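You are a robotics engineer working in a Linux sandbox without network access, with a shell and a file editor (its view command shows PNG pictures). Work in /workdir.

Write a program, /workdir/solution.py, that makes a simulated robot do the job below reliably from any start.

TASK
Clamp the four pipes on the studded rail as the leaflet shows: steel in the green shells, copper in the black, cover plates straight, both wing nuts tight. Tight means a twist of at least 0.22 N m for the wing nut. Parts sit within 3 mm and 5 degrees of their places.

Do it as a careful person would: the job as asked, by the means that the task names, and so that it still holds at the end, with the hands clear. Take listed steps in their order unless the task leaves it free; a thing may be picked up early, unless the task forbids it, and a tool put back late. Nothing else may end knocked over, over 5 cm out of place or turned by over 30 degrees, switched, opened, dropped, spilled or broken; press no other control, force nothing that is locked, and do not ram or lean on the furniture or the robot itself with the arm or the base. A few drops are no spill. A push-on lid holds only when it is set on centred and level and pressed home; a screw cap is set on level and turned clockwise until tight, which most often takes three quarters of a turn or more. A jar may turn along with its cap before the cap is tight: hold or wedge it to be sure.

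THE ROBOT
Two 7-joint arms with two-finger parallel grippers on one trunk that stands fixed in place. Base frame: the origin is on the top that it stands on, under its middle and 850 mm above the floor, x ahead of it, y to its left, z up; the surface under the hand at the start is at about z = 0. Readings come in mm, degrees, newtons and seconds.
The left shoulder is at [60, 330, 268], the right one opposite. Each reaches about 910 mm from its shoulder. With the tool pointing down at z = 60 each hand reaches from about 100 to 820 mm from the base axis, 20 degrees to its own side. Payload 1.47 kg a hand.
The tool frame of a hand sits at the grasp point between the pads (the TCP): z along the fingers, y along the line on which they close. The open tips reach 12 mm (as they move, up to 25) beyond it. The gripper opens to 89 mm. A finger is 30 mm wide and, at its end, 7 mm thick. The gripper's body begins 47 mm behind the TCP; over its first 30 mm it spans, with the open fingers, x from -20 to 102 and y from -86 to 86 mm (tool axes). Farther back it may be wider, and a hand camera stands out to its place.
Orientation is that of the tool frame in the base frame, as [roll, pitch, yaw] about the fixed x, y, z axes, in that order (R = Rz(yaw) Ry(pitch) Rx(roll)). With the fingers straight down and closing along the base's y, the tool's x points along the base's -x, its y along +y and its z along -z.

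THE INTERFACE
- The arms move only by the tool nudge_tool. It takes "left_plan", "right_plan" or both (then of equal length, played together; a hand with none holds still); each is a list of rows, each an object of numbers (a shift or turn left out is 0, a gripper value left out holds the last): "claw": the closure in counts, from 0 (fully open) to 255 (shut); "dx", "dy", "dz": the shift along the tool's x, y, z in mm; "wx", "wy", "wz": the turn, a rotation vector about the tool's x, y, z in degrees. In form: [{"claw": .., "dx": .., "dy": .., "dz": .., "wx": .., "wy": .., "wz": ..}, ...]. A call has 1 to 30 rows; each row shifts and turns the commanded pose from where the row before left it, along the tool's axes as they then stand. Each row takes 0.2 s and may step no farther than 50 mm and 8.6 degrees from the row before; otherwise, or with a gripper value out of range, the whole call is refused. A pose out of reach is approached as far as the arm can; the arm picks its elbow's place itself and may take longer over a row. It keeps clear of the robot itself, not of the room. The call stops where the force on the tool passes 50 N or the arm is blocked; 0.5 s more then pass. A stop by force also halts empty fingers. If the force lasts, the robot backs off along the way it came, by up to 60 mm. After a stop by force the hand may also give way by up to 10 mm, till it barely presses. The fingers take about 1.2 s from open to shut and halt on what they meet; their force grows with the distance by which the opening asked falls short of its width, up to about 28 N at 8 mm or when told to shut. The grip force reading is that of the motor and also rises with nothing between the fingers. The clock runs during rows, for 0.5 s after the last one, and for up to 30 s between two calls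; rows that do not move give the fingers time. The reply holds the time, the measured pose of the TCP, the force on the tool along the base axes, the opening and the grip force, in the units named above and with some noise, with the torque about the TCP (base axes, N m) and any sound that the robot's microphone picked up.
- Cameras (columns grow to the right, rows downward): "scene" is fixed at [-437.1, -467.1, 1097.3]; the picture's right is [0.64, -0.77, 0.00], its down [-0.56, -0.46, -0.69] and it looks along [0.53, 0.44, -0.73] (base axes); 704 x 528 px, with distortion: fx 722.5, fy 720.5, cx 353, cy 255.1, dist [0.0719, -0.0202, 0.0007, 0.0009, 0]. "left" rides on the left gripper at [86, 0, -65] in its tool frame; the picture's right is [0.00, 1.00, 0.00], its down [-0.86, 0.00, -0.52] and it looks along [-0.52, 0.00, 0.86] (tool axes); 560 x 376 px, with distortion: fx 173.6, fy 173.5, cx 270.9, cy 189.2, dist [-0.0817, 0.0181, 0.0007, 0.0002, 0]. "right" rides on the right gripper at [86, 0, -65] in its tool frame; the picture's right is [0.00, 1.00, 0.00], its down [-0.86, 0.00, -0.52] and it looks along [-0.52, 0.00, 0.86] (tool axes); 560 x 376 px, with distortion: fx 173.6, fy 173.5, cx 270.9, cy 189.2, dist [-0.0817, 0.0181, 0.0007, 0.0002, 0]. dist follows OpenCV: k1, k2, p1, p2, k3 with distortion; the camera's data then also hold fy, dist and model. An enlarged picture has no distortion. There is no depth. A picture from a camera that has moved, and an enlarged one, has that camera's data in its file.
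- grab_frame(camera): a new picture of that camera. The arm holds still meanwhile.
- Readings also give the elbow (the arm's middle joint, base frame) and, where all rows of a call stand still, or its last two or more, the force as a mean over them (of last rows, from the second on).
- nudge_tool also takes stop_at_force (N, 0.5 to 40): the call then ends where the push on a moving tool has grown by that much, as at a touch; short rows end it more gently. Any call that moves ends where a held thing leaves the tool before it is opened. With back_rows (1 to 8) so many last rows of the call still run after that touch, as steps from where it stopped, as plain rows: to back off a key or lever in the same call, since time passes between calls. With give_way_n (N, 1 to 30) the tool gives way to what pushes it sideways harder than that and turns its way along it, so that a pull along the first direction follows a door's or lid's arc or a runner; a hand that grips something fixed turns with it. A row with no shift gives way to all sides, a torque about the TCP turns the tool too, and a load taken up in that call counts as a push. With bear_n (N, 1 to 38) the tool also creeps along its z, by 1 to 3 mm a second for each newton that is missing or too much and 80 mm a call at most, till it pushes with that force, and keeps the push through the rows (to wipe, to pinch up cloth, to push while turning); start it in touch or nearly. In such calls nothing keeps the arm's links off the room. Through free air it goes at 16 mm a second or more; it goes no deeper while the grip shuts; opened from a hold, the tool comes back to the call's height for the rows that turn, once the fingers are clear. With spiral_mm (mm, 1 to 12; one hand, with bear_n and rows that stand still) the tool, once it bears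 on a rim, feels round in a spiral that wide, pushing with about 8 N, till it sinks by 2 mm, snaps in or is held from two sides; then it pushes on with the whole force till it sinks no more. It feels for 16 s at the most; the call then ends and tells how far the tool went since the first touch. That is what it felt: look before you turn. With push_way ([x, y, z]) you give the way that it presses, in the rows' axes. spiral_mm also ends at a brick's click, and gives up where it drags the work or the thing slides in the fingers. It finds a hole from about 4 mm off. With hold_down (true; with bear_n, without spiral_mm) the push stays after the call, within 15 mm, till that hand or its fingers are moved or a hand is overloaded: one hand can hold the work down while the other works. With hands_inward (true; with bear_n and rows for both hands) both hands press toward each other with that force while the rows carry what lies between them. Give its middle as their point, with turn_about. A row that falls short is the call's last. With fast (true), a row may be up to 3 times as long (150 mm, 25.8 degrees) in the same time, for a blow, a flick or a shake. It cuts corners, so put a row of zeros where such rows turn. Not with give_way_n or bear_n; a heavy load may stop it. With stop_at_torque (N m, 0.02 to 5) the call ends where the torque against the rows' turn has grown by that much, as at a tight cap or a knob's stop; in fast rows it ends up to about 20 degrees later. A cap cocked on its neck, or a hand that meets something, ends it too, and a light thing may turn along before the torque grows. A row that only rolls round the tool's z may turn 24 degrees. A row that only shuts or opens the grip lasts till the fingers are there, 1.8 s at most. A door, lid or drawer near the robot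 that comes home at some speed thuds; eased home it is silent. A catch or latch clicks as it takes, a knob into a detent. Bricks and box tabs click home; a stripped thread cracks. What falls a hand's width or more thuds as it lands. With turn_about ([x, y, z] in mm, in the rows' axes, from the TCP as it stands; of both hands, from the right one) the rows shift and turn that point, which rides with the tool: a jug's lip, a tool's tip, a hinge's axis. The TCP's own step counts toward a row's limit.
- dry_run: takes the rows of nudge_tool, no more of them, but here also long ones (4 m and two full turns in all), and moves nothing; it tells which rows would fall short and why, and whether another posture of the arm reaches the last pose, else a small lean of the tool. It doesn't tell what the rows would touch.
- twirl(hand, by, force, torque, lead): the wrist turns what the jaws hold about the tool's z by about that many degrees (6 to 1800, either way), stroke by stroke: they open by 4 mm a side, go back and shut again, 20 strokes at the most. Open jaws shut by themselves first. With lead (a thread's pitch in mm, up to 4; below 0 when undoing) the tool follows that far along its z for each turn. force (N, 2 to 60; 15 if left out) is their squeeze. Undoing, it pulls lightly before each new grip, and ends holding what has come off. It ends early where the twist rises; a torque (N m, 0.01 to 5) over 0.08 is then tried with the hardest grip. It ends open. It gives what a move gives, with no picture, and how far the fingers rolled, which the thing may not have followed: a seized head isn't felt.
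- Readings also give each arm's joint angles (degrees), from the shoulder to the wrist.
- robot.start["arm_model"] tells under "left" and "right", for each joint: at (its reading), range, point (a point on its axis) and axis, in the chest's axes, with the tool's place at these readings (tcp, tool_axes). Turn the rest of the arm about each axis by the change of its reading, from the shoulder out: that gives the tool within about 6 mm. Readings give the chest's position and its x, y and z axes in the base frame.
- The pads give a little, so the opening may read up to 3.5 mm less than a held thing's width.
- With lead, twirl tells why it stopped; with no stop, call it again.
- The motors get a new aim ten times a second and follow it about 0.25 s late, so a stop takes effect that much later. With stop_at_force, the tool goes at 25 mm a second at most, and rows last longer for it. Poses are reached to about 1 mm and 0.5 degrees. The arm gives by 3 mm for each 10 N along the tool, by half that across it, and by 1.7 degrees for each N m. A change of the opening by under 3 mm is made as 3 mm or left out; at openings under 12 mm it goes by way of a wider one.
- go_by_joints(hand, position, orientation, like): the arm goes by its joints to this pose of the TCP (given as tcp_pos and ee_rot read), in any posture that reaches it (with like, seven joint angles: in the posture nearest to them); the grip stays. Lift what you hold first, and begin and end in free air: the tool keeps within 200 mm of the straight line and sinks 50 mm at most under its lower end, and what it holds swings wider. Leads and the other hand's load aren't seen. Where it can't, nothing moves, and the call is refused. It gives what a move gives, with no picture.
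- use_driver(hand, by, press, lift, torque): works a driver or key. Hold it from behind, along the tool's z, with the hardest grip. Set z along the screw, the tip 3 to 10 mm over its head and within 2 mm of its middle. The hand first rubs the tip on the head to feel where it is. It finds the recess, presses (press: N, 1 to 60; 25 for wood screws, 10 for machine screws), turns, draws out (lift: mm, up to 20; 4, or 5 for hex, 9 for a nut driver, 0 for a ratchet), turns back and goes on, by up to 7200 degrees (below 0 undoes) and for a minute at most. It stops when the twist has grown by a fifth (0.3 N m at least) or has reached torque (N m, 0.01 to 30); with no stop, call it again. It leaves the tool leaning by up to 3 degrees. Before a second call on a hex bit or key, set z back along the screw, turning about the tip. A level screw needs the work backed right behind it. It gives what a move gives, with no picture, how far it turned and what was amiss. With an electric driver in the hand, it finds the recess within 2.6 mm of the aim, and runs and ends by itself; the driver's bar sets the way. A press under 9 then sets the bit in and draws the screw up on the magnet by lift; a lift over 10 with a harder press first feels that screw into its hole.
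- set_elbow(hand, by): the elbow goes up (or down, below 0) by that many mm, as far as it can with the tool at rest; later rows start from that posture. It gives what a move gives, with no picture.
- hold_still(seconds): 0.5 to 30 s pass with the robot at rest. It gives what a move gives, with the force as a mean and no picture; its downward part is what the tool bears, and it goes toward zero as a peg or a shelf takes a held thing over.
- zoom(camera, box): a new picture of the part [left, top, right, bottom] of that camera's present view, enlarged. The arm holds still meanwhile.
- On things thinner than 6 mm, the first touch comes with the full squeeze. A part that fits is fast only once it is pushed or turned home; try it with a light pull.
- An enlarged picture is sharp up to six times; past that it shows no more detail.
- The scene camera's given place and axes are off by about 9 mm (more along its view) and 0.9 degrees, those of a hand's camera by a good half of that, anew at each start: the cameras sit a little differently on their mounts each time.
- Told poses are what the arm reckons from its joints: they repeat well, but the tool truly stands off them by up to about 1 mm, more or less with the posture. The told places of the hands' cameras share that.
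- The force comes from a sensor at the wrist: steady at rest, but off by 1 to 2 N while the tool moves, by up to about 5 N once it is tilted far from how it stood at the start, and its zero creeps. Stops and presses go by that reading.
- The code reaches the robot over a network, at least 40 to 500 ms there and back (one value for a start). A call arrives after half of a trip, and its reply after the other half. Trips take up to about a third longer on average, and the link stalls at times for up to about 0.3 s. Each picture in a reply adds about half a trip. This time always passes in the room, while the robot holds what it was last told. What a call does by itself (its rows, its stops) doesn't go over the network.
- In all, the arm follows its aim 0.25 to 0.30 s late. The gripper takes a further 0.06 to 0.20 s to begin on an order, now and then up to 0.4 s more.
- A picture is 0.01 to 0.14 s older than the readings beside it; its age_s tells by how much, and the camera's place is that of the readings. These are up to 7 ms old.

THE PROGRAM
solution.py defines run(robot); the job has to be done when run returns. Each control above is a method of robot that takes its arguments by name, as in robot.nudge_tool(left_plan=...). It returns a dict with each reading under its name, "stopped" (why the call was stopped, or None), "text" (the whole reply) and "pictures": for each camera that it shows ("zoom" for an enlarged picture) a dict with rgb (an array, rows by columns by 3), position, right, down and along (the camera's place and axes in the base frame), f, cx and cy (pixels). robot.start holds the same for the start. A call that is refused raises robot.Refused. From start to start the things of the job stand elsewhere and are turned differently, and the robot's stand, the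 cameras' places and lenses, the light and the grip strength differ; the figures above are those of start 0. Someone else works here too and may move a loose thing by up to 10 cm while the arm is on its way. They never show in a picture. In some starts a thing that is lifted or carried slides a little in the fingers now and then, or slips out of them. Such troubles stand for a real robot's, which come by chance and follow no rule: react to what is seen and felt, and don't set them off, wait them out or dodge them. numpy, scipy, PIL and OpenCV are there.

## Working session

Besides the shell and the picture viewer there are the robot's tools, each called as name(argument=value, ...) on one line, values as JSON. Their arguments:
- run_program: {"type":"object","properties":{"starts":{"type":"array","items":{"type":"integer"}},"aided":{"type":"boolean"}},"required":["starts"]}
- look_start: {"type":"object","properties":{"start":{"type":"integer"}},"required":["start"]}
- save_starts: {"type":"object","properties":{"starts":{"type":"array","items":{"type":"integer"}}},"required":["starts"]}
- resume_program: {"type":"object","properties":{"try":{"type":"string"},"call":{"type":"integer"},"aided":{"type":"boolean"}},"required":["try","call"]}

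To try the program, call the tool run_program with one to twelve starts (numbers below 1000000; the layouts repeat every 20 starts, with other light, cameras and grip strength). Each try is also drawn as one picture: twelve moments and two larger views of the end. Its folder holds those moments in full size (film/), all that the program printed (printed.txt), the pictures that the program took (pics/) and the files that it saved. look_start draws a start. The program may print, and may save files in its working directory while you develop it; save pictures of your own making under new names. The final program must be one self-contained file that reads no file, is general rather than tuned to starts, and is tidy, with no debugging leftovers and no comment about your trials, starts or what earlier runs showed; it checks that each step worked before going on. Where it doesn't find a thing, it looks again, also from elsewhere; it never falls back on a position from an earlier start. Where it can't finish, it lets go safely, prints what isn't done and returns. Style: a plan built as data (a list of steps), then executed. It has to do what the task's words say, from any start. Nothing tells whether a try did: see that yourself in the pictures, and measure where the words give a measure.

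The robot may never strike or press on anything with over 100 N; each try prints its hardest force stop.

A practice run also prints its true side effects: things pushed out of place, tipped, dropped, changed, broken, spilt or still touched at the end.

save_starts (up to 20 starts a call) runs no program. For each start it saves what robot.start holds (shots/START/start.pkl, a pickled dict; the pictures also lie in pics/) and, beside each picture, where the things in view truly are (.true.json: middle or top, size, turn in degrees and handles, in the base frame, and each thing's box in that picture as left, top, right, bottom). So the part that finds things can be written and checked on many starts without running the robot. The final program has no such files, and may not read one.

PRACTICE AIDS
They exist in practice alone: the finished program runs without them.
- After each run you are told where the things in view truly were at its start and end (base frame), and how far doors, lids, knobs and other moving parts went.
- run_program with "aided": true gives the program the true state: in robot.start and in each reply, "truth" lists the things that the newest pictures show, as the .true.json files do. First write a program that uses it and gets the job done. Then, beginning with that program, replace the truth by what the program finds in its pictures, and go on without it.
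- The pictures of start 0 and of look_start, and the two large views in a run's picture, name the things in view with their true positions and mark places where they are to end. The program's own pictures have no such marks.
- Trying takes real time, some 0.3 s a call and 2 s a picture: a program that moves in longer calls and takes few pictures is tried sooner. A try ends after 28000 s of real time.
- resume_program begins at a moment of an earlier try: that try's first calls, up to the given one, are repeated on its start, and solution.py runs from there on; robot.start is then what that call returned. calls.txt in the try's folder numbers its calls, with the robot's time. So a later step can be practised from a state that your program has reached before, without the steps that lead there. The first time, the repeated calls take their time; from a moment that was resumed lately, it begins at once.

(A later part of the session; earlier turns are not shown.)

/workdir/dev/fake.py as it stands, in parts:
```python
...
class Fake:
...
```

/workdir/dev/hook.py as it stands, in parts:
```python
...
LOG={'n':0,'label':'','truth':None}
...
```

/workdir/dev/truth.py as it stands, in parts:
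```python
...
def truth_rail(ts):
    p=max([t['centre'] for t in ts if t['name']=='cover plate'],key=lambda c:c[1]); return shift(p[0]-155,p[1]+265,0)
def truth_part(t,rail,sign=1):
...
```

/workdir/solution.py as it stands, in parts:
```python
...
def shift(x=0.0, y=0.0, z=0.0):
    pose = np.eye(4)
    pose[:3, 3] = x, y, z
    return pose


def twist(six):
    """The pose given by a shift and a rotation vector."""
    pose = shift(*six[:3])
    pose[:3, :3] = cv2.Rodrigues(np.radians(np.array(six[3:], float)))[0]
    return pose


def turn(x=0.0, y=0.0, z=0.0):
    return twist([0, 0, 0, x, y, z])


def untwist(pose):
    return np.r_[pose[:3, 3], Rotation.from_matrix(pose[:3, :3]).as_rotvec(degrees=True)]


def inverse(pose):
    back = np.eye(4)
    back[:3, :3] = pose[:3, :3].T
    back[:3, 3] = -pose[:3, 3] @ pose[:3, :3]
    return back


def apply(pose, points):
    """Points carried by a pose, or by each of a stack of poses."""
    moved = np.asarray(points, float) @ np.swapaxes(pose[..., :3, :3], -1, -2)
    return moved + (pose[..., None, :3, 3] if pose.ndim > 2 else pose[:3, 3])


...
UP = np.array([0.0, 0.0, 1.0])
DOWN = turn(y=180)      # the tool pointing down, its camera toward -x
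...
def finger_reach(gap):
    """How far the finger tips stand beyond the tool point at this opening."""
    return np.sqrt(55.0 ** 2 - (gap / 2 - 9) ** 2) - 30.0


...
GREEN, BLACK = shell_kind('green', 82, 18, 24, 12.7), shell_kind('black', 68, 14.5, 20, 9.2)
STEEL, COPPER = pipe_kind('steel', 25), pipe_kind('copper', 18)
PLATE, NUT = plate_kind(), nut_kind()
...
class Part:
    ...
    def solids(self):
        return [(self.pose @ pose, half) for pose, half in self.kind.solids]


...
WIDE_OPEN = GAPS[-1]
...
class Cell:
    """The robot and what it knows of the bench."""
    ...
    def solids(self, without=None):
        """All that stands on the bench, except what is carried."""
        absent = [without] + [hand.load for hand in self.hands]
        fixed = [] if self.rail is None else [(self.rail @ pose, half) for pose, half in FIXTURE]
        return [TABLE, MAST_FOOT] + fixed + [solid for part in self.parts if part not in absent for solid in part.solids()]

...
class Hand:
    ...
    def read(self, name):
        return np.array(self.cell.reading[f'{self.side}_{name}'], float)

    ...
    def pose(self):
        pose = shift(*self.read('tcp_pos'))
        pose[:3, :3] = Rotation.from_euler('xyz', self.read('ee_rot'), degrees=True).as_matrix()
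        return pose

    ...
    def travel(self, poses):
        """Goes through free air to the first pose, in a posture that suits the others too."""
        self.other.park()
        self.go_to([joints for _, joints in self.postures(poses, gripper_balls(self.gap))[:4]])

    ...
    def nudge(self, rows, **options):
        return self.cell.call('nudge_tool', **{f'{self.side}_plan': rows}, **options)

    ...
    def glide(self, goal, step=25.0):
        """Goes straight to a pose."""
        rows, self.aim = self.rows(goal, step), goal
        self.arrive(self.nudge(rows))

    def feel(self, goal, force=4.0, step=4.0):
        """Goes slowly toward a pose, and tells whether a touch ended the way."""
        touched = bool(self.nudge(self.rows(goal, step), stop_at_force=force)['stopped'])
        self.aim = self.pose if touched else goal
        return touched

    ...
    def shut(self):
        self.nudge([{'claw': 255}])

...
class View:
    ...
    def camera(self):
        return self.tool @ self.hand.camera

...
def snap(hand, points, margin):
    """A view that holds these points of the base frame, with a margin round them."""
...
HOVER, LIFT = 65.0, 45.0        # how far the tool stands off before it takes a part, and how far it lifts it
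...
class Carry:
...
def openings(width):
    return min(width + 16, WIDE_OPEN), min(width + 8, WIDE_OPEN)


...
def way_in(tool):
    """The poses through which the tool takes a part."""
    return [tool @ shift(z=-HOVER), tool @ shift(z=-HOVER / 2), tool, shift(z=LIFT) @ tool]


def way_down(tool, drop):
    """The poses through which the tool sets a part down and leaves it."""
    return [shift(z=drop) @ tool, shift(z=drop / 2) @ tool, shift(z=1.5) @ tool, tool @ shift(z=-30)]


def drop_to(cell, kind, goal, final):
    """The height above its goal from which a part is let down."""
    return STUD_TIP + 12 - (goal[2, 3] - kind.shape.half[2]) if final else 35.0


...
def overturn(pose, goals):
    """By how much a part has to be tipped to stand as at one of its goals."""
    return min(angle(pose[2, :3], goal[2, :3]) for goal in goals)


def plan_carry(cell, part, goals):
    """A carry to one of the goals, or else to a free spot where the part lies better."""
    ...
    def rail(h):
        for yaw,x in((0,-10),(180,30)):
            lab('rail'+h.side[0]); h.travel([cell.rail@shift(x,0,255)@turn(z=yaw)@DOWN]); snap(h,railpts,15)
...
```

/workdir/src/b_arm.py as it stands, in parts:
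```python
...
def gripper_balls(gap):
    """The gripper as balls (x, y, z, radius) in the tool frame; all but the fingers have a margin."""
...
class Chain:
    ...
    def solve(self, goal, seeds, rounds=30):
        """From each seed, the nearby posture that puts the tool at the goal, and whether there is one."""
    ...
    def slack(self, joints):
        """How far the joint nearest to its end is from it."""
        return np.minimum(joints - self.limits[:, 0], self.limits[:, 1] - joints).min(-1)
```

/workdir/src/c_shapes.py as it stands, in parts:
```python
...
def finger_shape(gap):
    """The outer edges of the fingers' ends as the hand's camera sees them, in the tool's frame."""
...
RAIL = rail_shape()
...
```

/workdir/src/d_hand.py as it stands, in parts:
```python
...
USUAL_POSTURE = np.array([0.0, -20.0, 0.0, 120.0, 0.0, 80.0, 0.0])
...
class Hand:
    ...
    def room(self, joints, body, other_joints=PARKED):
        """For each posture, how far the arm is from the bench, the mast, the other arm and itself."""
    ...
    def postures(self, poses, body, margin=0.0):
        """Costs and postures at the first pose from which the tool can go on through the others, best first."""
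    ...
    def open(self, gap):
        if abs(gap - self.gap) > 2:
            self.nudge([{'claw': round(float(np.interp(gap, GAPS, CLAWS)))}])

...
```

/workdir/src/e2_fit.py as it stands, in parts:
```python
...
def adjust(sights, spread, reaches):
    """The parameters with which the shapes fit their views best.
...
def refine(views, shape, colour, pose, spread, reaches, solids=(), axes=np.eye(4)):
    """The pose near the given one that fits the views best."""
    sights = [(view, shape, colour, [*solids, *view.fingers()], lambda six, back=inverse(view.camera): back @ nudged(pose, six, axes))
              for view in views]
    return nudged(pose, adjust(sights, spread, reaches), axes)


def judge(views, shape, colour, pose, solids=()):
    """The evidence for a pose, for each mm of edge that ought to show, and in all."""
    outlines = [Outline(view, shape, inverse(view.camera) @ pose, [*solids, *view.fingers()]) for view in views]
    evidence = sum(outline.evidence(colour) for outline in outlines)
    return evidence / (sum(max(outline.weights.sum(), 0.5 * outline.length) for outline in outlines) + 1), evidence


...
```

```bash
cd /workdir && for f in dev/load.py dev/truth.py dev/hook.py dev/r1.py dev/fake.py dev/plan1.py dev/cal3.py dev/cal4.py dev/lay.py dev/mk.sh dev/show.py; do echo "#### $f"; cat $f; done
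```

```text
#### dev/load.py
import sys,glob,pickle,time,json
sys.path.insert(0,'/workdir/dev')
for f in sorted(glob.glob('/workdir/src/*.py')): exec(compile(open(f).read(),f,'exec'))
np.set_printoptions(precision=2,suppress=True,linewidth=170)
exec(open('/workdir/dev/truth.py').read())
class FakeHand:
    def __init__(s,side,camera): s.side,s.camera,s.load=side,camera,None
def loadview(f,hands=None):
    d=pickle.load(open(f,'rb')); hands={} if hands is None else hands
    h=hands.setdefault(d['side'],FakeHand(d['side'],d['camera']))
    h.pose,h.gap=d['tool'],d['gap']
    if d.get('load'): h.load,h.load_pose=Part(next(k for k in KINDS.values() if k.name==d['load'][0]),np.eye(4)),d['load'][1]
    else: h.load=None
    v=View(dict(rgb=cv2.imdecode(np.frombuffer(d['png'],np.uint8),1),f=d['f'],cx=d['cx'],cy=d['cy']),h); v.d=d; v.name=f.split('/')[-1][:-4]; v.file=f
    return v
def montage(ims,cols,scale=1,f='/workdir/v/a.png',names=None):
    ims=[cv2.resize(np.ascontiguousarray(i),None,fx=scale,fy=scale,interpolation=cv2.INTER_AREA) for i in ims]
    h=max(i.shape[0] for i in ims); w=max(i.shape[1] for i in ims); rows=(len(ims)+cols-1)//cols
    m=np.zeros((h*rows,w*cols,3),np.uint8)
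    for k,i in enumerate(ims):
        if i.ndim==2: i=np.dstack([i]*3)
        i=np.ascontiguousarray(i.astype(np.uint8))
        if names: cv2.putText(i,names[k],(3,11),0,.4,(255,0,0),1)
        m[k//cols*h:k//cols*h+i.shape[0],k%cols*w:k%cols*w+i.shape[1]]=i
    cv2.imwrite(f,m[...,::-1])
def overlay(v,items,k=1,crop=None,colour=(255,0,255),im=None):
    im=cv2.resize(v.rgb,None,fx=k,fy=k,interpolation=cv2.INTER_CUBIC) if im is None else im
    for it in items:
        o=it if isinstance(it,Outline) else Outline(v,it[0],inverse(v.camera)@it[1],v.fingers())
        for p,r in zip(o.pixels,o.rim):
            p=(p+.5)*k-.5
            if 0<=p[0]<im.shape[1]-1 and 0<=p[1]<im.shape[0]-1: cv2.circle(im,(int(round(p[0])),int(round(p[1]))),0 if k<2 else 1,colour if r else (0,255,255),-1)
    return im
#### dev/truth.py
KINDS={'green clamp shell':GREEN,'black clamp shell':BLACK,'steel pipe':STEEL,'copper pipe':COPPER,'cover plate':PLATE,'wing nut':NUT}
def truth_rail(ts):
    p=max([t['centre'] for t in ts if t['name']=='cover plate'],key=lambda c:c[1]); return shift(p[0]-155,p[1]+265,0)
def truth_part(t,rail,sign=1):
    k=KINDS[t['name']]; c=np.array(t['centre'],float); rel=c-rail[:3,3]
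    if k in (GREEN,BLACK,PLATE):
        R=turn(z=t['yaw']+90)
        if t['tilt']>170: R=R@turn(x=180)
        elif t['tilt']>2:
            R=(turn(y=-t['tilt']) if rel[0]<-90 else turn(x=t['tilt']))@R
        if t['tilt'] in (0,180): c[2]=t['foot_top_z'][0]+k.shape.half[2]
    elif k is NUT:
        roll=np.degrees(np.arcsin((np.ptp(t['foot_top_z'])-16)/41))*.9 if t['tilt']>45 else 0
        R=turn(z=t['yaw'])@turn(y=roll*(1 if np.sin(np.radians(t['yaw']))<0 else -1))@turn(x=sign*t['tilt'])
    else: R=turn(z=t['yaw']); c[2]=20+k.shape.half[2]
    return Part(k,shift(*c)@R)
#### dev/hook.py

# ======== development hooks
import pickle, time
np.set_printoptions(precision=2,suppress=True,linewidth=170)
LOG={'n':0,'label':'','truth':None}
_view_init=View.__init__
def _saving_init(self,picture,hand):
    _view_init(self,picture,hand)
    LOG['n']+=1; self.name='v%03d_%s'%(LOG['n'],LOG['label'])
    pickle.dump(dict(png=cv2.imencode('.png',self.rgb)[1].tobytes(),f=self.focal,cx=self.centre[0],cy=self.centre[1],tool=self.tool,gap=self.gap,side=hand.side,camera=hand.camera,truth=LOG['truth'],extra=LOG.get('extra'),rail=hand.cell.rail,parts=[(p.kind.name,p.pose,p.placed) for p in hand.cell.parts],load=(hand.load.kind.name,hand.load_pose) if hand.load else None),open(self.name+'.pkl','wb'))
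View.__init__=_saving_init
_call=Cell.call
def _logging_call(self,control,**a):
    r=_call(self,control,**a)
    if r.get('truth') is not None: LOG['truth']=r['truth']
    LOG['calls']=LOG.get('calls',0)+1
    return r
Cell.call=_logging_call
#### dev/r1.py
def things_of(t): return t['things'] if isinstance(t,dict) else t
def run(robot):
    cell=Cell(robot); ts=things_of(robot.start['truth']); w=time.time()
    cell.rail=truth_rail(ts); cell.parts=[truth_part(t,cell.rail) for t in ts]
    R,L=cell.hands
    def lab(s): LOG['label']=s
    def fingers(h):
        lab('fing'+h.side[0]); snap(h,apply(h.pose,[(x,y*(h.gap/2+10),z) for x in(16,-16) for y in(1,-1) for z in(finger_reach(h.gap),-12)]),14)
    for h in (R,L):
        fingers(h); h.open(30); fingers(h); h.open(WIDE_OPEN)
    railpts=apply(cell.rail,[(x,y,112) for x in(-50,50) for y in(-100,100)]+[(0,62,195),(0,-62,195)])
    def attempt(f):
        try: f()
        except Trouble as e: print('TROUBLE',LOG['label'],e)
    def rail(h):
        for yaw,x in((0,-10),(180,30)):
            lab('rail'+h.side[0]); h.travel([cell.rail@shift(x,0,255)@turn(z=yaw)@DOWN]); snap(h,railpts,15)
    attempt(lambda:rail(L))
    def patch(h,c,name):
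        lab(name); p=apply(cell.rail,(*c,12))
        if go_to_see(h,p,330,(15,5,25)): snap(h,[p+(x,y,0) for x in(-125,125) for y in(-140,140)],0)
        else: print('cannot see',name)
    attempt(lambda:patch(L,(55,325),'pipes'))
    def hover(h,part,name):
        lab(name); c=part.pose[:3,3]; pts=apply(part.pose,part.kind.shape.corners); m=25 if part.kind.shape.half[0]<100 else 12
        if go_to_see(h,c,185,(28,18,38,8),without=part):
            v=snap(h,pts,m)
            if part.kind in (BLACK,NUT,GREEN) and abs(part.pose[2,2]+1)>.1 and go_to_see(h,c,185,(28,18,38,8),unlike=v.camera[:3,3],without=part): snap(h,pts,m)
        else: print('cannot see',name)
    for i,p in enumerate(cell.parts):
        if p.kind in(STEEL,COPPER) and abs(p.pose[1,3]-cell.rail[1,3]-327)<30: attempt(lambda:hover(L,p,p.kind.name[:5]))
    attempt(lambda:rail(R))
    for k,c in enumerate([(-110,-20),(-45,-290),(185,-330)]): attempt(lambda:patch(R,c,'patch%d'%k))
    seen=set()
    for p in sorted(cell.parts,key=lambda p:-p.pose[0,3]):
        if p.kind in(STEEL,COPPER): continue
        if p.kind is PLATE or p.pose[2,2]<-.9:
            if p.kind in seen: continue
            seen.add(p.kind)
        attempt(lambda:hover(R,p,p.kind.name[:5].strip()))
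    print('time',cell.reading['time_s'],'wall',time.time()-w,LOG['calls'],LOG['n'])
#### dev/fake.py
import lay
class Fake:
    class Refused(Exception): pass
    def __init__(s,k):
        s.start=pickle.load(open(f'/workdir/shots/{k}/start.pkl','rb')); s.start['truth']=lay.things(k); s.r={k:v for k,v in s.start.items() if k not in('pictures','truth')}
        s.ch={h:Chain(s.start['arm_model'][h],shift(*s.start['chest position']),h=='left') for h in('left','right')}; s.n=0; s.verbose=False
    def set(s,h,q):
        T=s.ch[h].tool(q); s.r=dict(s.r); s.r[h+'_joint angles']=list(q); s.r[h+'_tcp_pos']=list(T[:3,3]); s.r[h+'_ee_rot']=list(Rotation.from_matrix(T[:3,:3]).as_euler('xyz',degrees=True)); s.r['stopped']=None
        return s.r
    def go_by_joints(s,hand,position,orientation,like):
        s.r['time_s']+=1+np.abs(np.array(like)-s.r[hand+'_joint angles']).max()/45
        if s.verbose: print('   go',hand,np.round(position),np.round(like))
        return s.set(hand,like)
    def nudge_tool(s,left_plan=None,right_plan=None,**o):
        h='left' if left_plan else 'right'; q=np.array(s.r[h+'_joint angles']); T=s.ch[h].tool(q)
        for r in left_plan or right_plan:
            T=T@twist([r.get(k,0) for k in('dx','dy','dz','wx','wy','wz')]); q=s.ch[h].solve(T,[q])[0][0]
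            if 'claw' in r: s.r[h+'_finger_gap']=float(np.interp(r['claw'],CLAWS[::-1],GAPS[::-1]))
        return s.set(h,q)
    def zoom(s,camera,box): return dict(pictures=dict(zoom=dict(rgb=np.zeros((375,560,3),np.uint8),f=500,cx=280,cy=187)))
#### dev/plan1.py
exec(open('/workdir/dev/load.py').read())
import lay
class Fake:
    class Refused(Exception): pass
    def __init__(s,k): s.start=pickle.load(open(f'/workdir/shots/{k}/start.pkl','rb'))
def goals(cell,kind,z,flip,x=0,y=0,yaw=0): return [cell.rail@shift(x,y,z)@turn(z=yaw)@turn(x=180*flip)@t for t in kind.twins]
def desc(c,part):
    if c is None: return 'NONE'
    t=part.pose@c.grip.pose; u=c.goal@c.grip.pose; tip=c.grip.pose[:3,3]+c.grip.pose[:3,2]*finger_reach(c.grip.width)
    return '%s %s w%.0f o%.0f tip%s lean %.0f camz %.2f -> lean %.0f cam %s goal %s tip %.0f'%(c.hand.side,'FINAL' if c.final else 'stage',c.grip.width,c.opening,np.round(tip,1),angle(t[:3,2],-UP),t[2,0],angle(u[:3,2],-UP),np.round(u[:3,0],1),np.round(c.goal[:3,3]),angle(c.goal[:3,2],UP))
if __name__=='__main__':
  for k in map(int,sys.argv[1:]):
    cell=Cell(Fake(k)); ts=lay.things(k); cell.rail=truth_rail(ts); cell.parts=[truth_part(t,cell.rail) for t in ts]
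    steps=[(GREEN,124,0,0,y,0) for y in(62.5,-62.5)]+[(STEEL,133.5,0,x,0,90) for x in(24,-24)]+[(GREEN,143,1,0,y,0) for y in(62.5,-62.5)]+[(BLACK,159.25,0,0,y,0) for y in(62.5,-62.5)]+[(COPPER,167,0,x,0,90) for x in(20,-20)]+[(BLACK,174.75,1,0,y,0) for y in(62.5,-62.5)]+[(PLATE,184.5,0,0,y,0) for y in(62.5,-62.5)]+[(NUT,205,0,0,y,0) for y in(62.5,-62.5)]
    print('== layout',k)
    for st in steps:
        G=goals(cell,*st); part=min([p for p in cell.parts if p.kind is st[0] and not p.placed],key=lambda p:overturn(p.pose,G))
        for i in range(4):
            t=time.time(); c=plan_carry(cell,part,G); dt=time.time()-t
            if k==int(sys.argv[1]) or c is None or not c.final or angle((part.pose@c.grip.pose)[:3,2],-UP)>5 or c.grip.width>50: print(' ',part.kind.name,np.round(part.pose[:3,3]-cell.rail[:3,3]),desc(c,part),'%.1fs'%dt)
            if c is None: break
            part.pose=c.goal
            if c.final: break
        part.pose=G[0]; part.placed=True
#### dev/cal3.py
exec(open('/workdir/dev/load.py').read())
RUNS=sorted(glob.glob('/workdir/runs/00[78]_*'))
def fsights(vs,cam): return [(v,finger_shape(v.gap),'black',[],lambda p:inverse(cam@twist(p[:6]))) for v in vs]
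def calib(run,side,verbose=False):
    hands={}
    F=[loadview(f,hands) for f in sorted(glob.glob(run+'/v*_fing%s.pkl'%side[0]))]
    V=[loadview(f,hands) for f in sorted(glob.glob(run+'/v*_rail%s.pkl'%side[0]))]
    h=hands[side]; h.camera=CAMERA
    p=adjust(fsights(F,CAMERA),[6,6,8,.01,.01,.01],[12,9,6,4,2.5,1.5,1]); cam1=CAMERA@twist(p)
    p2=adjust(fsights(F,cam1),[3,3,3,.6,.6,.6],[1.5,1,.7,.7]); cam2=cam1@twist(p2)
    h.camera=cam1; rail=V[0].d['rail'] if V else None; cam3=cam1; q=np.zeros(9)
    if V:
        q=adjust(fsights(F,cam1)+[(v,RAIL,None,v.fingers(),lambda p,v=v:inverse(v.tool@cam1@twist(p[:6]))@rail@twist([p[6],p[7],0,0,0,p[8]])) for v in V],[3,3,3,.6,.6,.6,5,5,1],[3,2,1.5,1,1,.7])
        cam3=cam1@twist(q[:6]); h.camera=cam3; rail=rail@twist([q[6],q[7],0,0,0,q[8]])
    if verbose: print(run[-7:],side[0],p[:3],untwist(inverse(CAMERA)@cam2),untwist(inverse(CAMERA)@cam3),q[6:])
    return h,F,V,rail
if __name__=='__main__':
    for k in range(4):
        s=pickle.load(open(f'/workdir/shots/{k}/start.pkl','rb')); p=s['pictures']['left']; T=shift(*s['left_tcp_pos']); T[:3,:3]=Rotation.from_euler('xyz',s['left_ee_rot'],degrees=True).as_matrix()
        C=shift(*p['position']); C[:3,:3]=np.array([p['right'],p['down'],p['along']]).T; print(untwist(inverse(T@CAMERA)@C))
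    ims=[]
    for run in RUNS:
        for side in('left','right'):
            h,F,V,rail=calib(run,side,True)
            if run[-2:] in('22','26') and side=='right': ims+=[overlay(V[0],[(RAIL,rail)],1.5),overlay(F[1],[Outline(F[1],finger_shape(F[1].gap),inverse(h.camera))],1.5)]
    montage(ims,2)
#### dev/cal4.py
exec(open('/workdir/dev/cal3.py').read().split("if __name__")[0])
import lay
def truths(run):
    k=int(run.split('start')[-1])%20; ts=lay.things(k); rail=truth_rail(ts); return rail,[truth_part(t,rail) for t in ts]
def centre_part(v,parts):
    return min([p for p in parts if p.kind.name.startswith(v.name.split('_')[1])],key=lambda p:np.linalg.norm(v.where(p.pose[:3,3])-v.size/2))
if __name__=='__main__':
  E={}; ims=[]
  for run in RUNS[1:]:
    h,F,V,rail=calib(run,'right'); rail0,parts=truths(run); cam3=h.camera
    p=adjust(fsights(F,cam3),[3,3,3,.6,.6,.6],[1.5,1,.7,.7,.7]); cam2=cam3@twist(p)
    for f in sorted(glob.glob(run+'/v*.pkl')):
        if f.split('_')[-1][:-4] not in('green','black','cover'): continue
        v=loadview(f,{'right':h}); part=centre_part(v,parts)
        if abs(part.pose[2,2])<.9999: continue
        for name,cam in(('fing',cam2),('rail',cam3)):
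            h.camera=cam
            for mode,sp in(('flat',[3,3,.01,.01,.01,3]),('free',[3,3,3,5,5,3])):
                P=refine([v],part.kind.shape,part.kind.colour,part.pose,sp,[3,2,1.2,.8,.6])
                d=P[:3,3]-part.pose[:3,3]; w=Rotation.from_matrix(P[:3,:3]@part.pose[:3,:3].T).as_rotvec(degrees=True)
                E.setdefault((name,mode,part.kind.name),[]).append(np.r_[d@v.tool[:3,:3],w@v.tool[:3,:3],judge([v],part.kind.shape,part.kind.colour,P)[0]])
        if run[-2:]=='26' and len(ims)<6: ims.append(overlay(v,[(part.kind.shape,P)],1))
  for k in sorted(E): e=np.array(E[k]); print(k,len(e),np.median(e,0),e.std(0),e[:,6].min().round(2))
  montage(ims,3)
#### dev/lay.py
import json,glob,numpy as np
def things(k):
    out=[]
    for f in sorted(glob.glob(f'/workdir/shots/{k}/pics/*.true.json')):
        for t in json.load(open(f))['things']:
            if not any(t['name']==u['name'] and t['centre']==u['centre'] for u in out): out.append(t)
    return out
def rail(ts):
    p=max([t['centre'] for t in ts if t['name']=='cover plate'],key=lambda c:c[1]); return np.array([p[0]-155,p[1]+265,0])
if __name__=='__main__':
  for k in range(20):
    ts=things(k); r=rail(ts)
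    print(k,len(ts),r[:2],' '.join('%s(%d,%d,%d|%d,%d|%d..%d)'%(t['name'][0],*(np.array(t['centre'])-r),t['yaw'],t['tilt'],*t['foot_top_z']) for t in ts if t['name'][0] in 'gbw' and t['tilt']!=180))
#### dev/mk.sh
#!/bin/bash
cd /workdir; cat src/*.py "$@" > solution.py
#### dev/show.py
exec(open('/workdir/dev/load.py').read())
vs=[loadview(f) for f in sys.argv[3:]]
montage([v.rgb for v in vs],int(sys.argv[1]),float(sys.argv[2]),names=[v.file.split('/')[-2][4:]+' '+v.name for v in vs])
```

View /workdir/start0/pics/000_scene.png

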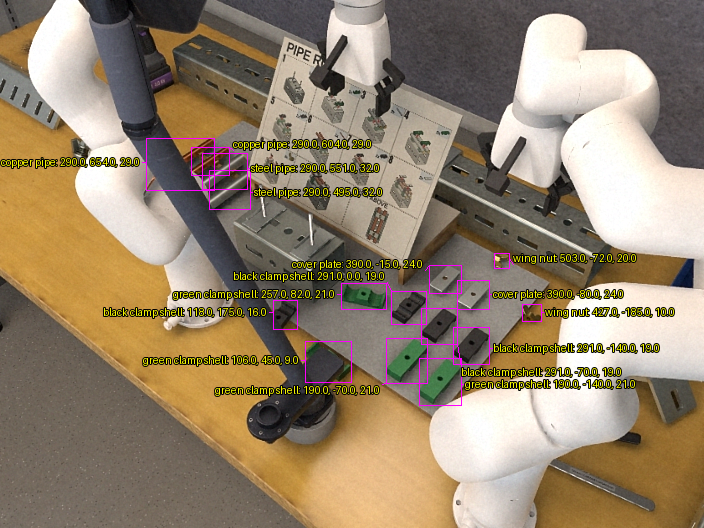

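```bash
cd /workdir && python3 dev/lay.py; python3 - <<'E'
import json
d=json.load(open('/workdir/shots/0/pics/'+sorted(__import__('os').listdir('/workdir/shots/0/pics'))[2]))
import glob
f=glob.glob('/workdir/shots/0/pics/*scene.true.json')[0]
d=json.load(open(f)); print(d.keys())
for t in d['things'][:20]: print(t)
for k in d:
    if k!='things': print(k,d[k])
E
```

```text
0 16 [235. 250.] g(22,-168,21|23,0|12..30) g(-129,-205,9|-2,0|0..18) b(-117,-75,16|-87,15|0..32) b(56,-250,19|-90,0|12..27) w(268,-322,20|8,90|12..28) w(192,-435,10|98,87|-6..26)
1 16 [235. 150.] g(-118,20,18|-42,14|0..36) g(-45,-250,21|-90,0|12..30) b(56,-180,19|-90,0|12..27) b(77,-245,19|-17,0|12..27) w(250,-286,20|23,90|12..28) w(133,-436,9|-138,80|-8..26)
2 16 [235. 250.] g(-126,-28,17|-91,11|0..34) g(9,-160,21|-63,0|12..30) b(-121,-186,15|-92,14|0..31) b(-92,-130,19|-93,0|12..27) w(230,-435,10|100,86|-6..26) w(253,-301,20|3,90|6..34)
3 16 [235. 150.] g(-114,26,19|-118,14|0..38) g(-114,-253,19|110,14|0..38) b(56,-180,19|-90,0|12..27) b(251,-268,19|-13,0|12..27) w(169,-438,9|146,83|-7..25) w(261,-415,20|60,90|12..28)
4 16 [235. 150.] g(-129,-143,9|-1,0|0..18) g(-31,-208,21|-153,0|12..30) b(57,-158,19|-168,0|12..27) b(56,-250,19|-90,0|12..27) w(259,-421,20|-20,90|12..28) w(153,-380,20|17,90|12..28)
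5 16 [285. 100.] g(-110,71,20|-112,15|0..40) g(-45,-250,21|-90,0|12..30) b(-85,-83,19|-13,0|12..27) b(27,-163,19|-159,0|12..27) w(186,-389,20|-175,90|12..28) w(245,-239,20|-33,90|12..28)
6 16 [285. 200.] g(-115,37,19|108,13|0..38) g(-27,-198,21|173,0|12..30) b(56,-180,19|-90,0|12..27) b(138,-433,17|-55,19|0..34) w(256,-416,20|-61,90|6..34) w(267,-356,20|152,90|6..34)
7 16 [285.  50.] g(-116,-154,18|-47,14|0..37) g(-45,-250,21|-90,0|12..30) b(261,-295,19|19,0|12..27) b(-114,-10,17|-77,16|0..34) w(33,-264,20|49,90|12..28) w(219,-226,20|178,90|12..28)
8 16 [235. 250.] g(-122,-407,9|-179,0|0..18) g(-45,-250,21|-90,0|12..30) b(25,-175,19|77,0|12..27) b(-89,-164,19|-103,0|12..27) w(240,-396,20|-61,90|12..28) w(50,-256,20|-115,90|12..28)
9 16 [285. 100.] g(-118,-98,15|0,29|0..30) g(-84,-225,21|-70,0|12..30) b(34,-163,19|-36,0|12..27) b(237,-239,19|58,0|12..27) w(33,-245,20|18,90|6..34) w(280,-332,20|88,90|6..34)
10 16 [285. 150.] g(-57,-216,21|-14,0|12..30) g(-102,-110,21|30,0|12..30) b(-128,32,7|-177,0|0..15) b(121,-406,19|180,0|12..27) w(-23,-439,8|47,90|-6..22) w(260,-354,20|143,90|12..28)
11 16 [235. 150.] g(-89,-173,21|143,0|12..30) g(-100,-73,21|8,0|12..30) b(56,-180,19|-90,0|12..27) b(148,-420,19|16,0|12..27) w(245,-284,20|-141,90|12..28) w(-120,-301,8|-56,90|0..16)
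12 16 [285.  50.] g(-45,-180,21|-90,0|12..30) g(-128,-280,9|177,0|0..18) b(-49,-246,19|-87,0|12..27) b(220,-437,16|-176,15|0..32) w(262,-286,20|-99,90|12..28) w(269,-368,20|116,90|12..28)
13 16 [285. 100.] g(-7,-132,21|85,0|12..30) g(-45,-250,21|-90,0|12..30) b(56,-180,19|-90,0|12..27) b(265,-254,19|11,0|12..27) w(256,-394,20|-117,90|12..28) w(186,-445,7|44,119|-5..19)
14 16 [235. 250.] g(-33,-214,21|-31,0|12..30) g(-121,-164,9|180,0|0..18) b(56,-180,19|-90,0|12..27) b(-113,-31,17|148,19|0..34) w(247,-313,20|-14,90|6..34) w(48,-254,20|144,90|6..34)
15 16 [285. 100.] g(245,-290,21|-155,0|12..30) g(-45,-250,21|-90,0|12..30) b(-111,-95,18|-111,17|0..36) b(21,-149,19|110,0|12..27) w(198,-436,10|-92,89|-6..25) w(241,-377,20|148,90|12..28)
16 16 [235. 150.] g(35,-163,21|-40,0|12..30) g(-45,-250,21|-90,0|12..30) b(80,-35,19|-1,0|12..27) b(242,-376,19|-37,0|12..27) w(63,-432,9|-166,79|-8..27) w(282,-241,20|-117,90|12..28)
17 16 [285. 150.] g(-58,-143,21|76,0|12..30) g(-122,-73,18|-88,12|0..35) b(264,-415,19|103,0|12..27) b(59,-198,19|-102,0|12..27) w(89,-434,9|-174,82|-7..26) w(50,-155,20|179,90|12..28)
18 16 [285. 100.] g(53,-160,21|-139,0|12..30) g(-45,-250,21|-90,0|12..30) b(-96,38,19|-26,0|12..27) b(240,-434,17|171,16|0..34) w(248,-248,20|18,90|12..28) w(125,-421,20|-127,90|12..28)
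19 16 [235. 150.] g(-103,-142,21|-102,0|12..30) g(-88,-238,21|59,0|12..30) b(-86,46,19|-14,0|12..27) b(256,-236,19|108,0|12..27) w(38,-251,20|52,90|12..28) w(275,-307,20|82,90|12..28)
dict_keys(['time_s', 'things'])
{'name': 'green clamp shell', 'centre': [257.0, 82.0, 21.0], 'size': [30.0, 82.0, 18.0], 'yaw': 23.0, 'tilt': 0, 'foot_top_z': [12.0, 30.0], 'box': [341, 283, 386, 309]}
{'name': 'green clamp shell', 'centre': [106.0, 45.0, 9.0], 'size': [30.0, 82.0, 18.0], 'yaw': -2.0, 'tilt': 0, 'foot_top_z': [0.0, 18.0], 'box': [305, 341, 351, 382]}
{'name': 'green clamp shell', 'centre': [190.0, -70.0, 21.0], 'size': [30.0, 82.0, 18.0], 'yaw': -90.0, 'tilt': 180, 'foot_top_z': [12.0, 30.0], 'box': [386, 338, 427, 383]}
{'name': 'green clamp shell', 'centre': [190.0, -140.0, 21.0], 'size': [30.0, 82.0, 18.0], 'yaw': -90.0, 'tilt': 180, 'foot_top_z': [12.0, 30.0], 'box': [419, 358, 461, 405]}
{'name': 'steel pipe', 'centre': [290.0, 495.0, 32.0], 'size': [220.0, 25.0, 25.0], 'yaw': 0.0, 'tilt': 0, 'foot_top_z': [20.0, 45.0], 'box': [209, 170, 250, 209]}
{'name': 'steel pipe', 'centre': [290.0, 551.0, 32.0], 'size': [220.0, 25.0, 25.0], 'yaw': 0.0, 'tilt': 0, 'foot_top_z': [20.0, 45.0], 'box': [202, 153, 247, 189]}
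{'name': 'black clamp shell', 'centre': [118.0, 175.0, 16.0], 'size': [30.0, 68.0, 14.0], 'yaw': -87.0, 'tilt': 15, 'foot_top_z': [0.0, 32.0], 'box': [273, 300, 297, 329]}
{'name': 'black clamp shell', 'centre': [291.0, 0.0, 19.0], 'size': [30.0, 68.0, 14.0], 'yaw': -90.0, 'tilt': 0, 'foot_top_z': [12.0, 27.0], 'box': [391, 291, 426, 324]}
{'name': 'black clamp shell', 'centre': [291.0, -70.0, 19.0], 'size': [30.0, 68.0, 14.0], 'yaw': -90.0, 'tilt': 180, 'foot_top_z': [12.0, 27.0], 'box': [421, 308, 457, 344]}
{'name': 'black clamp shell', 'centre': [291.0, -140.0, 19.0], 'size': [30.0, 68.0, 14.0], 'yaw': -90.0, 'tilt': 180, 'foot_top_z': [12.0, 27.0], 'box': [453, 327, 489, 364]}
{'name': 'copper pipe', 'centre': [290.0, 604.0, 29.0], 'size': [220.0, 18.0, 18.0], 'yaw': 0.0, 'tilt': 0, 'foot_top_z': [20.0, 38.0], 'box': [191, 147, 229, 175]}
{'name': 'copper pipe', 'centre': [290.0, 654.0, 29.0], 'size': [220.0, 18.0, 18.0], 'yaw': 0.0, 'tilt': 0, 'foot_top_z': [20.0, 38.0], 'box': [146, 138, 214, 190]}
{'name': 'cover plate', 'centre': [390.0, -15.0, 24.0], 'size': [30.0, 66.0, 5.0], 'yaw': -90.0, 'tilt': 0, 'foot_top_z': [21.0, 26.0], 'box': [429, 265, 461, 293]}
{'name': 'cover plate', 'centre': [390.0, -80.0, 24.0], 'size': [30.0, 66.0, 5.0], 'yaw': -90.0, 'tilt': 0, 'foot_top_z': [21.0, 26.0], 'box': [457, 280, 489, 309]}
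{'name': 'wing nut', 'centre': [503.0, -72.0, 20.0], 'size': [41.0, 16.0, 21.0], 'yaw': 8.0, 'tilt': 90, 'foot_top_z': [12.0, 28.0], 'box': [494, 253, 509, 268]}
{'name': 'wing nut', 'centre': [427.0, -185.0, 10.0], 'size': [41.0, 16.0, 21.0], 'yaw': 98.0, 'tilt': 87, 'foot_top_z': [-6.0, 26.0], 'box': [522, 304, 541, 321]}
time_s 0.0
```

```bash
cd /workdir && ls runs; ls runs/008_start21 | head -50; cat runs/008_start21/printed.txt; sed -n 1,12p runs/008_start21/calls.txt
```

```text
002_start1
003_start1
004_start7
005_start7
006_start7
007_start0
007_start13
007_start16
008_start21
008_start22
008_start23
008_start26
008_start27
008_start29
008_start30
008_start31
008_start35
008_start37
calls.txt
film
film.png
pics
printed.txt
solution.py
v001_fingr.pkl
v002_fingr.pkl
v003_fingl.pkl
v004_fingl.pkl
v005_raill.pkl
v006_raill.pkl
v007_pipes.pkl
v008_steel.pkl
v009_coppe.pkl
v010_railr.pkl
v011_railr.pkl
v012_patch0.pkl
v013_patch1.pkl
v014_patch2.pkl
v015_wing.pkl
v016_wing.pkl
v017_cover.pkl
v018_wing.pkl
v019_wing.pkl
v020_black.pkl
v021_black.pkl
v022_black.pkl
v023_black.pkl
v024_black.pkl
v025_green.pkl
v026_green.pkl
v027_green.pkl
v028_green.pkl
v029_green.pkl
time 81.4 wall 124.88053798675537 63 29
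1 0.1 s zoom
2 2.0 s nudge_tool
3 2.2 s zoom
4 4.2 s nudge_tool
5 4.4 s zoom
6 6.5 s nudge_tool
7 6.7 s zoom
8 8.7 s nudge_tool
9 12.3 s go_by_joints
10 14.2 s go_by_joints
11 14.5 s zoom
12 18.9 s go_by_joints
```

```bash
cd /workdir && cat > dev/r2.py <<'E'
def things_of(t): return t['things'] if isinstance(t,dict) else t
def lab(s): LOG['label']=s
def calibrate(hand):
    views=[]; lab('fing'+hand.side[0])
    for gap in (WIDE_OPEN,30):
        hand.open(gap)
        views.append(snap(hand,apply(hand.pose,[(x,y*(hand.gap/2+10),z) for x in(16,-16) for y in(1,-1) for z in(finger_reach(hand.gap),-12)]),14))
    for spread,reaches in (([6,6,8,.01,.01,.01],[12,9,6,4,2.5,1.5,1]),([3,3,3,.6,.6,.6],[1.5,1,.7,.7])):
        sights=[(v,finger_shape(v.gap),'black',[],lambda six:inverse(hand.camera@twist(six))) for v in views]
        hand.camera=hand.camera@twist(adjust(sights,spread,reaches))
def rel(cell,P): return untwist(inverse(cell.rail)@P)
def tell(cell,name,near):
    ts=[t for t in things_of(LOG['truth']) if t['name'].split()[0]==name.split()[0]]
    if not ts: return None
    t=min(ts,key=lambda t:np.linalg.norm(np.array(t['centre'])-near[:3,3])); return np.array(t['centre'])-cell.rail0[:3,3],t['yaw'],t['tilt']
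def view_of(hand,part,m=15): return snap(hand,apply(part.pose,part.kind.shape.corners),m)
def take(cell,part,carry):
    hand,grip,k=carry.hand,carry.grip,part.kind
    hand.open(carry.opening)
    hand.travel(way_in(part.pose@grip.pose))
    if k not in (STEEL,COPPER):
        lab('hover'); v=view_of(hand,part)
        flat=abs(part.pose[2,2])>.999
        P=refine([v],k.shape,k.colour,part.pose,[2,2,.01,.01,.01,3] if flat else [2,2,1,3,3,3],[3,2,1.2,.8,.6],cell.solids(part)[2:])
        print('  hover',untwist(inverse(part.pose)@P),np.round(judge([v],k.shape,k.colour,P),2)); part.pose=P
    tool=part.pose@grip.pose
    hand.glide(tool@shift(z=-16))
    t=hand.feel(tool)
    hand.shut()
    print('  grip',t,'w',grip.width,'gap',hand.gap,hand.read('force'),untwist(inverse(tool)@hand.pose))
    hand.load,hand.load_pose=part,inverse(grip.pose)
    hand.glide(shift(z=LIFT)@tool)
def put(cell,part,carry):
    hand,k=carry.hand,part.kind
    drop=drop_to(cell,k,carry.goal,carry.final)
    hand.travel(way_down(carry.goal@inverse(hand.load_pose),drop))
    part.pose=hand.pose@hand.load_pose
    lab('held'); v=view_of(hand,part,10)
    if k not in (STEEL,COPPER,NUT):
        P=refine([v],k.shape,k.colour,part.pose,[3,.3,3,.5,4,1],[3,2,1.2,.8,.6],axes=hand.pose)
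        print('  held',untwist(inverse(hand.pose)@P@inverse(hand.load_pose)),np.round(judge([v],k.shape,k.colour,P),2),'gap',hand.gap,tell(cell,k.name,part.pose)); hand.load_pose=inverse(hand.pose)@P
    tool=carry.goal@inverse(hand.load_pose)
    hand.glide(shift(z=drop-7)@tool)
    t=hand.feel(shift(z=-2)@tool)
    print('  down',t,hand.pose[:3,3]-tool[:3,3],hand.read('force'))
    if carry.final and hand.pose[2,3]-tool[2,3]>3 and k not in (STEEL,COPPER):
        r=hand.nudge([{}]*3,bear_n=8,spiral_mm=4,push_way=(-UP@hand.aim[:3,:3]).tolist()); hand.aim=hand.pose
        print('  spiral',r['stopped'],r['text'][:300],hand.pose[:3,3]-tool[:3,3],hand.read('force'))
    if k is NUT and carry.final: return
    hand.open(openings(carry.grip.width)[1]); hand.load=None; part.pose=carry.goal
    hand.glide(hand.aim@shift(z=-30)); hand.glide(shift(z=max(drop-30,20))@hand.aim)
    lab('set'); v=view_of(hand,part)
    print('  set',rel(cell,part.pose)[:3],tell(cell,k.name,part.pose))
def setup(robot):
    cell=Cell(robot); ts=things_of(robot.start['truth'])
    cell.rail0=cell.rail=truth_rail(ts); cell.parts=[truth_part(t,cell.rail) for t in ts]
    return cell
def run(robot):
    cell=setup(robot); w=time.time()
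    for h in cell.hands: calibrate(h)
    h=cell.hands[0]; vs=[]; lab('railr')
    railpts=apply(cell.rail,[(x,y,112) for x in(-50,50) for y in(-100,100)]+[(0,62,195),(0,-62,195)])
    h.open(WIDE_OPEN)
    for yaw,x in((0,-10),(180,30)):
        h.travel([cell.rail@shift(x,0,255)@turn(z=yaw)@DOWN]); vs.append(snap(h,railpts,15))
    cell.rail=refine(vs,RAIL,None,cell.rail,[3,3,.01,.01,.01,1],[3,2,1.5,1,1,.7]); print('rail',untwist(inverse(cell.rail0)@cell.rail))
    steps=[(GREEN,124,0,0,y,0) for y in(62.5,-62.5)]+[(STEEL,133.5,0,x,0,90) for x in(24,-24)]+[(GREEN,143,1,0,y,0) for y in(62.5,-62.5)]+[(BLACK,159.25,0,0,y,0) for y in(62.5,-62.5)]+[(COPPER,167,0,x,0,90) for x in(20,-20)]+[(BLACK,174.75,1,0,y,0) for y in(62.5,-62.5)]+[(PLATE,184.5,0,0,y,0) for y in(62.5,-62.5)]
    try:
      for kind,z,flip,x,y,yaw in steps:
        G=[cell.rail@shift(x,y,z)@turn(z=yaw)@turn(x=180*flip)@t for t in kind.twins]
        part=min([p for p in cell.parts if p.kind is kind and not p.placed],key=lambda p:overturn(p.pose,G))
        while not part.placed:
            c=plan_carry(cell,part,G); print(kind.name,c.hand.side,c.final,c.grip.width,'t',cell.reading['time_s'],'call',LOG['calls'])
            take(cell,part,c); put(cell,part,c); part.placed=c.final
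    except Trouble as e: print('TROUBLE',e)
    print('time',cell.reading['time_s'],'wall',time.time()-w,LOG['calls'],LOG['n'])
E
dev/mk.sh dev/hook.py dev/truth.py dev/r2.py && python3 -c "import ast;ast.parse(open('solution.py').read())"
```

```text
(no output)
```

run_program(starts=[8], aided=true)

```text
start 8: the program ran to its end; ended at 20 s after 12 calls; force stops 0; side effects: none; picture: runs/009_start8/film.png
truly, at the start (base frame, mm): green clamp shell middle [113.0, -157.0, 9.0], turned -179.0 degrees; green clamp shell middle [190.0, 0.0, 21.0], turned -90.0 degrees; green clamp shell middle [190.0, -70.0, 21.0], turned -90.0 degrees; green clamp shell middle [190.0, -140.0, 21.0], turned -90.0 degrees; steel pipe middle [290.0, 495.0, 32.0], turned 0.0 degrees; steel pipe middle [290.0, 551.0, 32.0], turned 0.0 degrees; black clamp shell middle [260.0, 75.0, 19.0], turned 77.0 degrees; black clamp shell middle [146.0, 86.0, 19.0], turned -103.0 degrees; black clamp shell middle [291.0, -70.0, 19.0], turned -90.0 degrees; black clamp shell middle [291.0, -140.0, 19.0], turned -90.0 degrees; copper pipe middle [290.0, 604.0, 29.0], turned 0.0 degrees; copper pipe middle [290.0, 654.0, 29.0], turned 0.0 degrees; cover plate middle [390.0, -15.0, 24.0], turned -90.0 degrees; cover plate middle [390.0, -80.0, 24.0], turned -90.0 degrees; wing nut middle [475.0, -146.0, 20.0], turned -61.0 degrees; wing nut middle [285.0, -6.0, 20.0], turned -115.0 degrees
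truly, at the end (base frame, mm): green clamp shell middle [113.0, -157.0, 9.0], turned -179.0 degrees; green clamp shell middle [190.0, 0.0, 21.0], turned -90.0 degrees; green clamp shell middle [190.0, -70.0, 21.0], turned -90.0 degrees; green clamp shell middle [190.0, -140.0, 21.0], turned -90.0 degrees; steel pipe middle [290.0, 495.0, 32.0], turned 0.0 degrees; steel pipe middle [290.0, 551.0, 32.0], turned 0.0 degrees; black clamp shell middle [260.0, 75.0, 19.0], turned 77.0 degrees; black clamp shell middle [146.0, 86.0, 19.0], turned -103.0 degrees; black clamp shell middle [291.0, -70.0, 19.0], turned -90.0 degrees; black clamp shell middle [291.0, -140.0, 19.0], turned -90.0 degrees; copper pipe middle [290.0, 604.0, 29.0], turned 0.0 degrees; copper pipe middle [290.0, 654.0, 29.0], turned 0.0 degrees; cover plate middle [390.0, -15.0, 24.0], turned -90.0 degrees; cover plate middle [390.0, -80.0, 24.0], turned -90.0 degrees; wing nut middle [475.0, -146.0, 20.0], turned -61.0 degrees; wing nut middle [285.0, -6.0, 20.0], turned -115.0 degrees
rail [-0.31 -0.29 -0.    0.    0.    0.56]
green shell right True 82.0 t 19.5 call 12
TROUBLE the right arm finds no free way
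time 19.5 wall 25.04633593559265 12 6
```

```bash
cd /workdir && cat > dev/t1.py <<'E'
exec(open('/workdir/dev/load.py').read()); exec(open('/workdir/dev/fake.py').read())
robot=Fake(8); cell=Cell(robot); ts=robot.start['truth']; cell.rail=truth_rail(ts); cell.parts=[truth_part(t,cell.rail) for t in ts]
h=cell.hands[0]
h.travel([cell.rail@shift(30,0,255)@turn(z=180)@DOWN])
G=[cell.rail@shift(0,62.5,124)@t for t in GREEN.twins]
part=cell.parts[0]
for p in cell.parts:
  if p.kind is GREEN and p.pose[2,2]>0:
    c=plan_carry(cell,p,G); print(p.pose[:3,3],c.hand.side,c.grip.width,c.opening,(p.pose@c.grip.pose))
    h.open(c.opening)
    ps=h.postures(way_in(p.pose@c.grip.pose),gripper_balls(h.gap)); print(len(ps),ps[:3])
E
python3 dev/t1.py
```

```text
[ 113. -157.    9.] right 30.0 38.0 [[   0.02   -1.      0.    113.  ]
 [  -1.     -0.02    0.   -157.  ]
 [   0.      0.     -1.     37.22]
 [   0.      0.      0.      1.  ]]
0 []
[190.   0.  21.] right 30.0 46.0 [[  1.     0.     0.   190.  ]
 [  0.    -1.     0.     0.  ]
 [  0.     0.    -1.    47.82]
 [  0.     0.     0.     1.  ]]
32 [(np.float64(40.3024204115104), array([ 70.48, -11.25,  -1.99, 149.92,  -0.59,  41.31,  68.98])), (np.float64(40.722118918376516), array([ 63.96, -11.27,   4.65, 149.92,   1.37,  41.32,  67.48])), (np.float64(40.79867855157654), array([ 77.33, -11.37,  -8.95, 149.91,  -2.67,  41.35,  70.55]))]
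```

```bash
cd /workdir && cat >> dev/t1.py <<'E'
print(h.chain.limits.T)
p=cell.parts[0]; c=plan_carry(cell,p,G)
for hh in cell.hands:
  for yaw in (0,180):
    T=p.pose@c.grip.pose@turn(z=yaw)
    for pose in way_in(T):
        q,ok=hh.chain.solve(pose,USUAL_POSTURE+cell.random.normal(0,45,(200,7)))
        q=q[ok]; s=hh.chain.slack(q); r=hh.room(q,gripper_balls(38)) if len(q) else []
        i=np.argsort(-np.minimum(s,r))[:1] if len(q) else []
        print(hh.side,yaw,ok.sum(),(s>8).sum(),((s>8)&(r>0)).sum() if len(q) else 0,q[i],s[i],r[i] if len(q) else '')
E
python3 dev/t1.py | tail -18
```

```text
[[-175. -116. -175.   -3. -175.  -95. -175.]
 [ 175.  118.  175.  181.  175.  178.  175.]]
right 0 200 2 1 [[103.63 -10.97   4.28 158.4  158.18 -39.03 -55.4 ]] [16.82] [36.17]
right 0 200 5 4 [[100.53  -5.03   7.18 160.29 153.3  -31.9  -49.7 ]] [20.71] [16.25]
right 0 200 6 0 [[ 75.05 -39.49  28.58 188.57   5.76  29.22  91.49]] [-7.57] [-12.13]
right 0 200 5 4 [[109.7   -8.3   -4.66 160.14 152.75 -34.97 -52.51]] [20.86] [28.43]
right 180 200 10 3 [[128.29 -11.85 -17.7  159.21 152.35 -40.8  132.56]] [21.79] [40.54]
right 180 200 6 3 [[ 74.86  -5.69  31.26 159.77 157.17 -31.04 125.12]] [17.83] [16.25]
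right 180 200 5 0 [[ 80.95 -37.92   9.22 188.21 -18.94  29.98 -76.22]] [-7.21] [-12.13]
right 180 200 11 4 [[-34.08  11.31 142.49 161.54 144.24 -38.   138.71]] [19.46] [19.16]
left 0 200 123 66 [[ 25.06  50.41  79.74 117.5  -67.87  75.93 136.15]] [38.85] [30.82]
left 0 200 136 62 [[-45.29 -26.38 134.56 124.02   5.68  37.82  88.76]] [40.44] [16.25]
left 0 200 118 0 [[ 57.43  27.54  32.78 121.52 -45.14  44.   123.82]] [51.18] [-12.13]
left 0 200 128 63 [[-44.56 -24.78 132.6  123.87   4.68  39.35  88.1 ]] [42.4] [28.43]
left 180 200 126 94 [[ 25.1   50.29  79.65 117.48 -67.78  75.83 -43.9 ]] [63.52] [30.74]
left 180 200 121 91 [[ 36.64  34.29  58.67 119.86 -55.55  57.01 -50.01]] [61.14] [16.25]
left 180 200 115 0 [[ 55.    28.38  35.45 121.3  -46.8   44.96 -55.16]] [59.7] [-12.13]
left 180 200 131 103 [[-145.7   -32.65 -119.63  119.9   -53.8    57.63  -52.28]] [29.3] [28.43]
```

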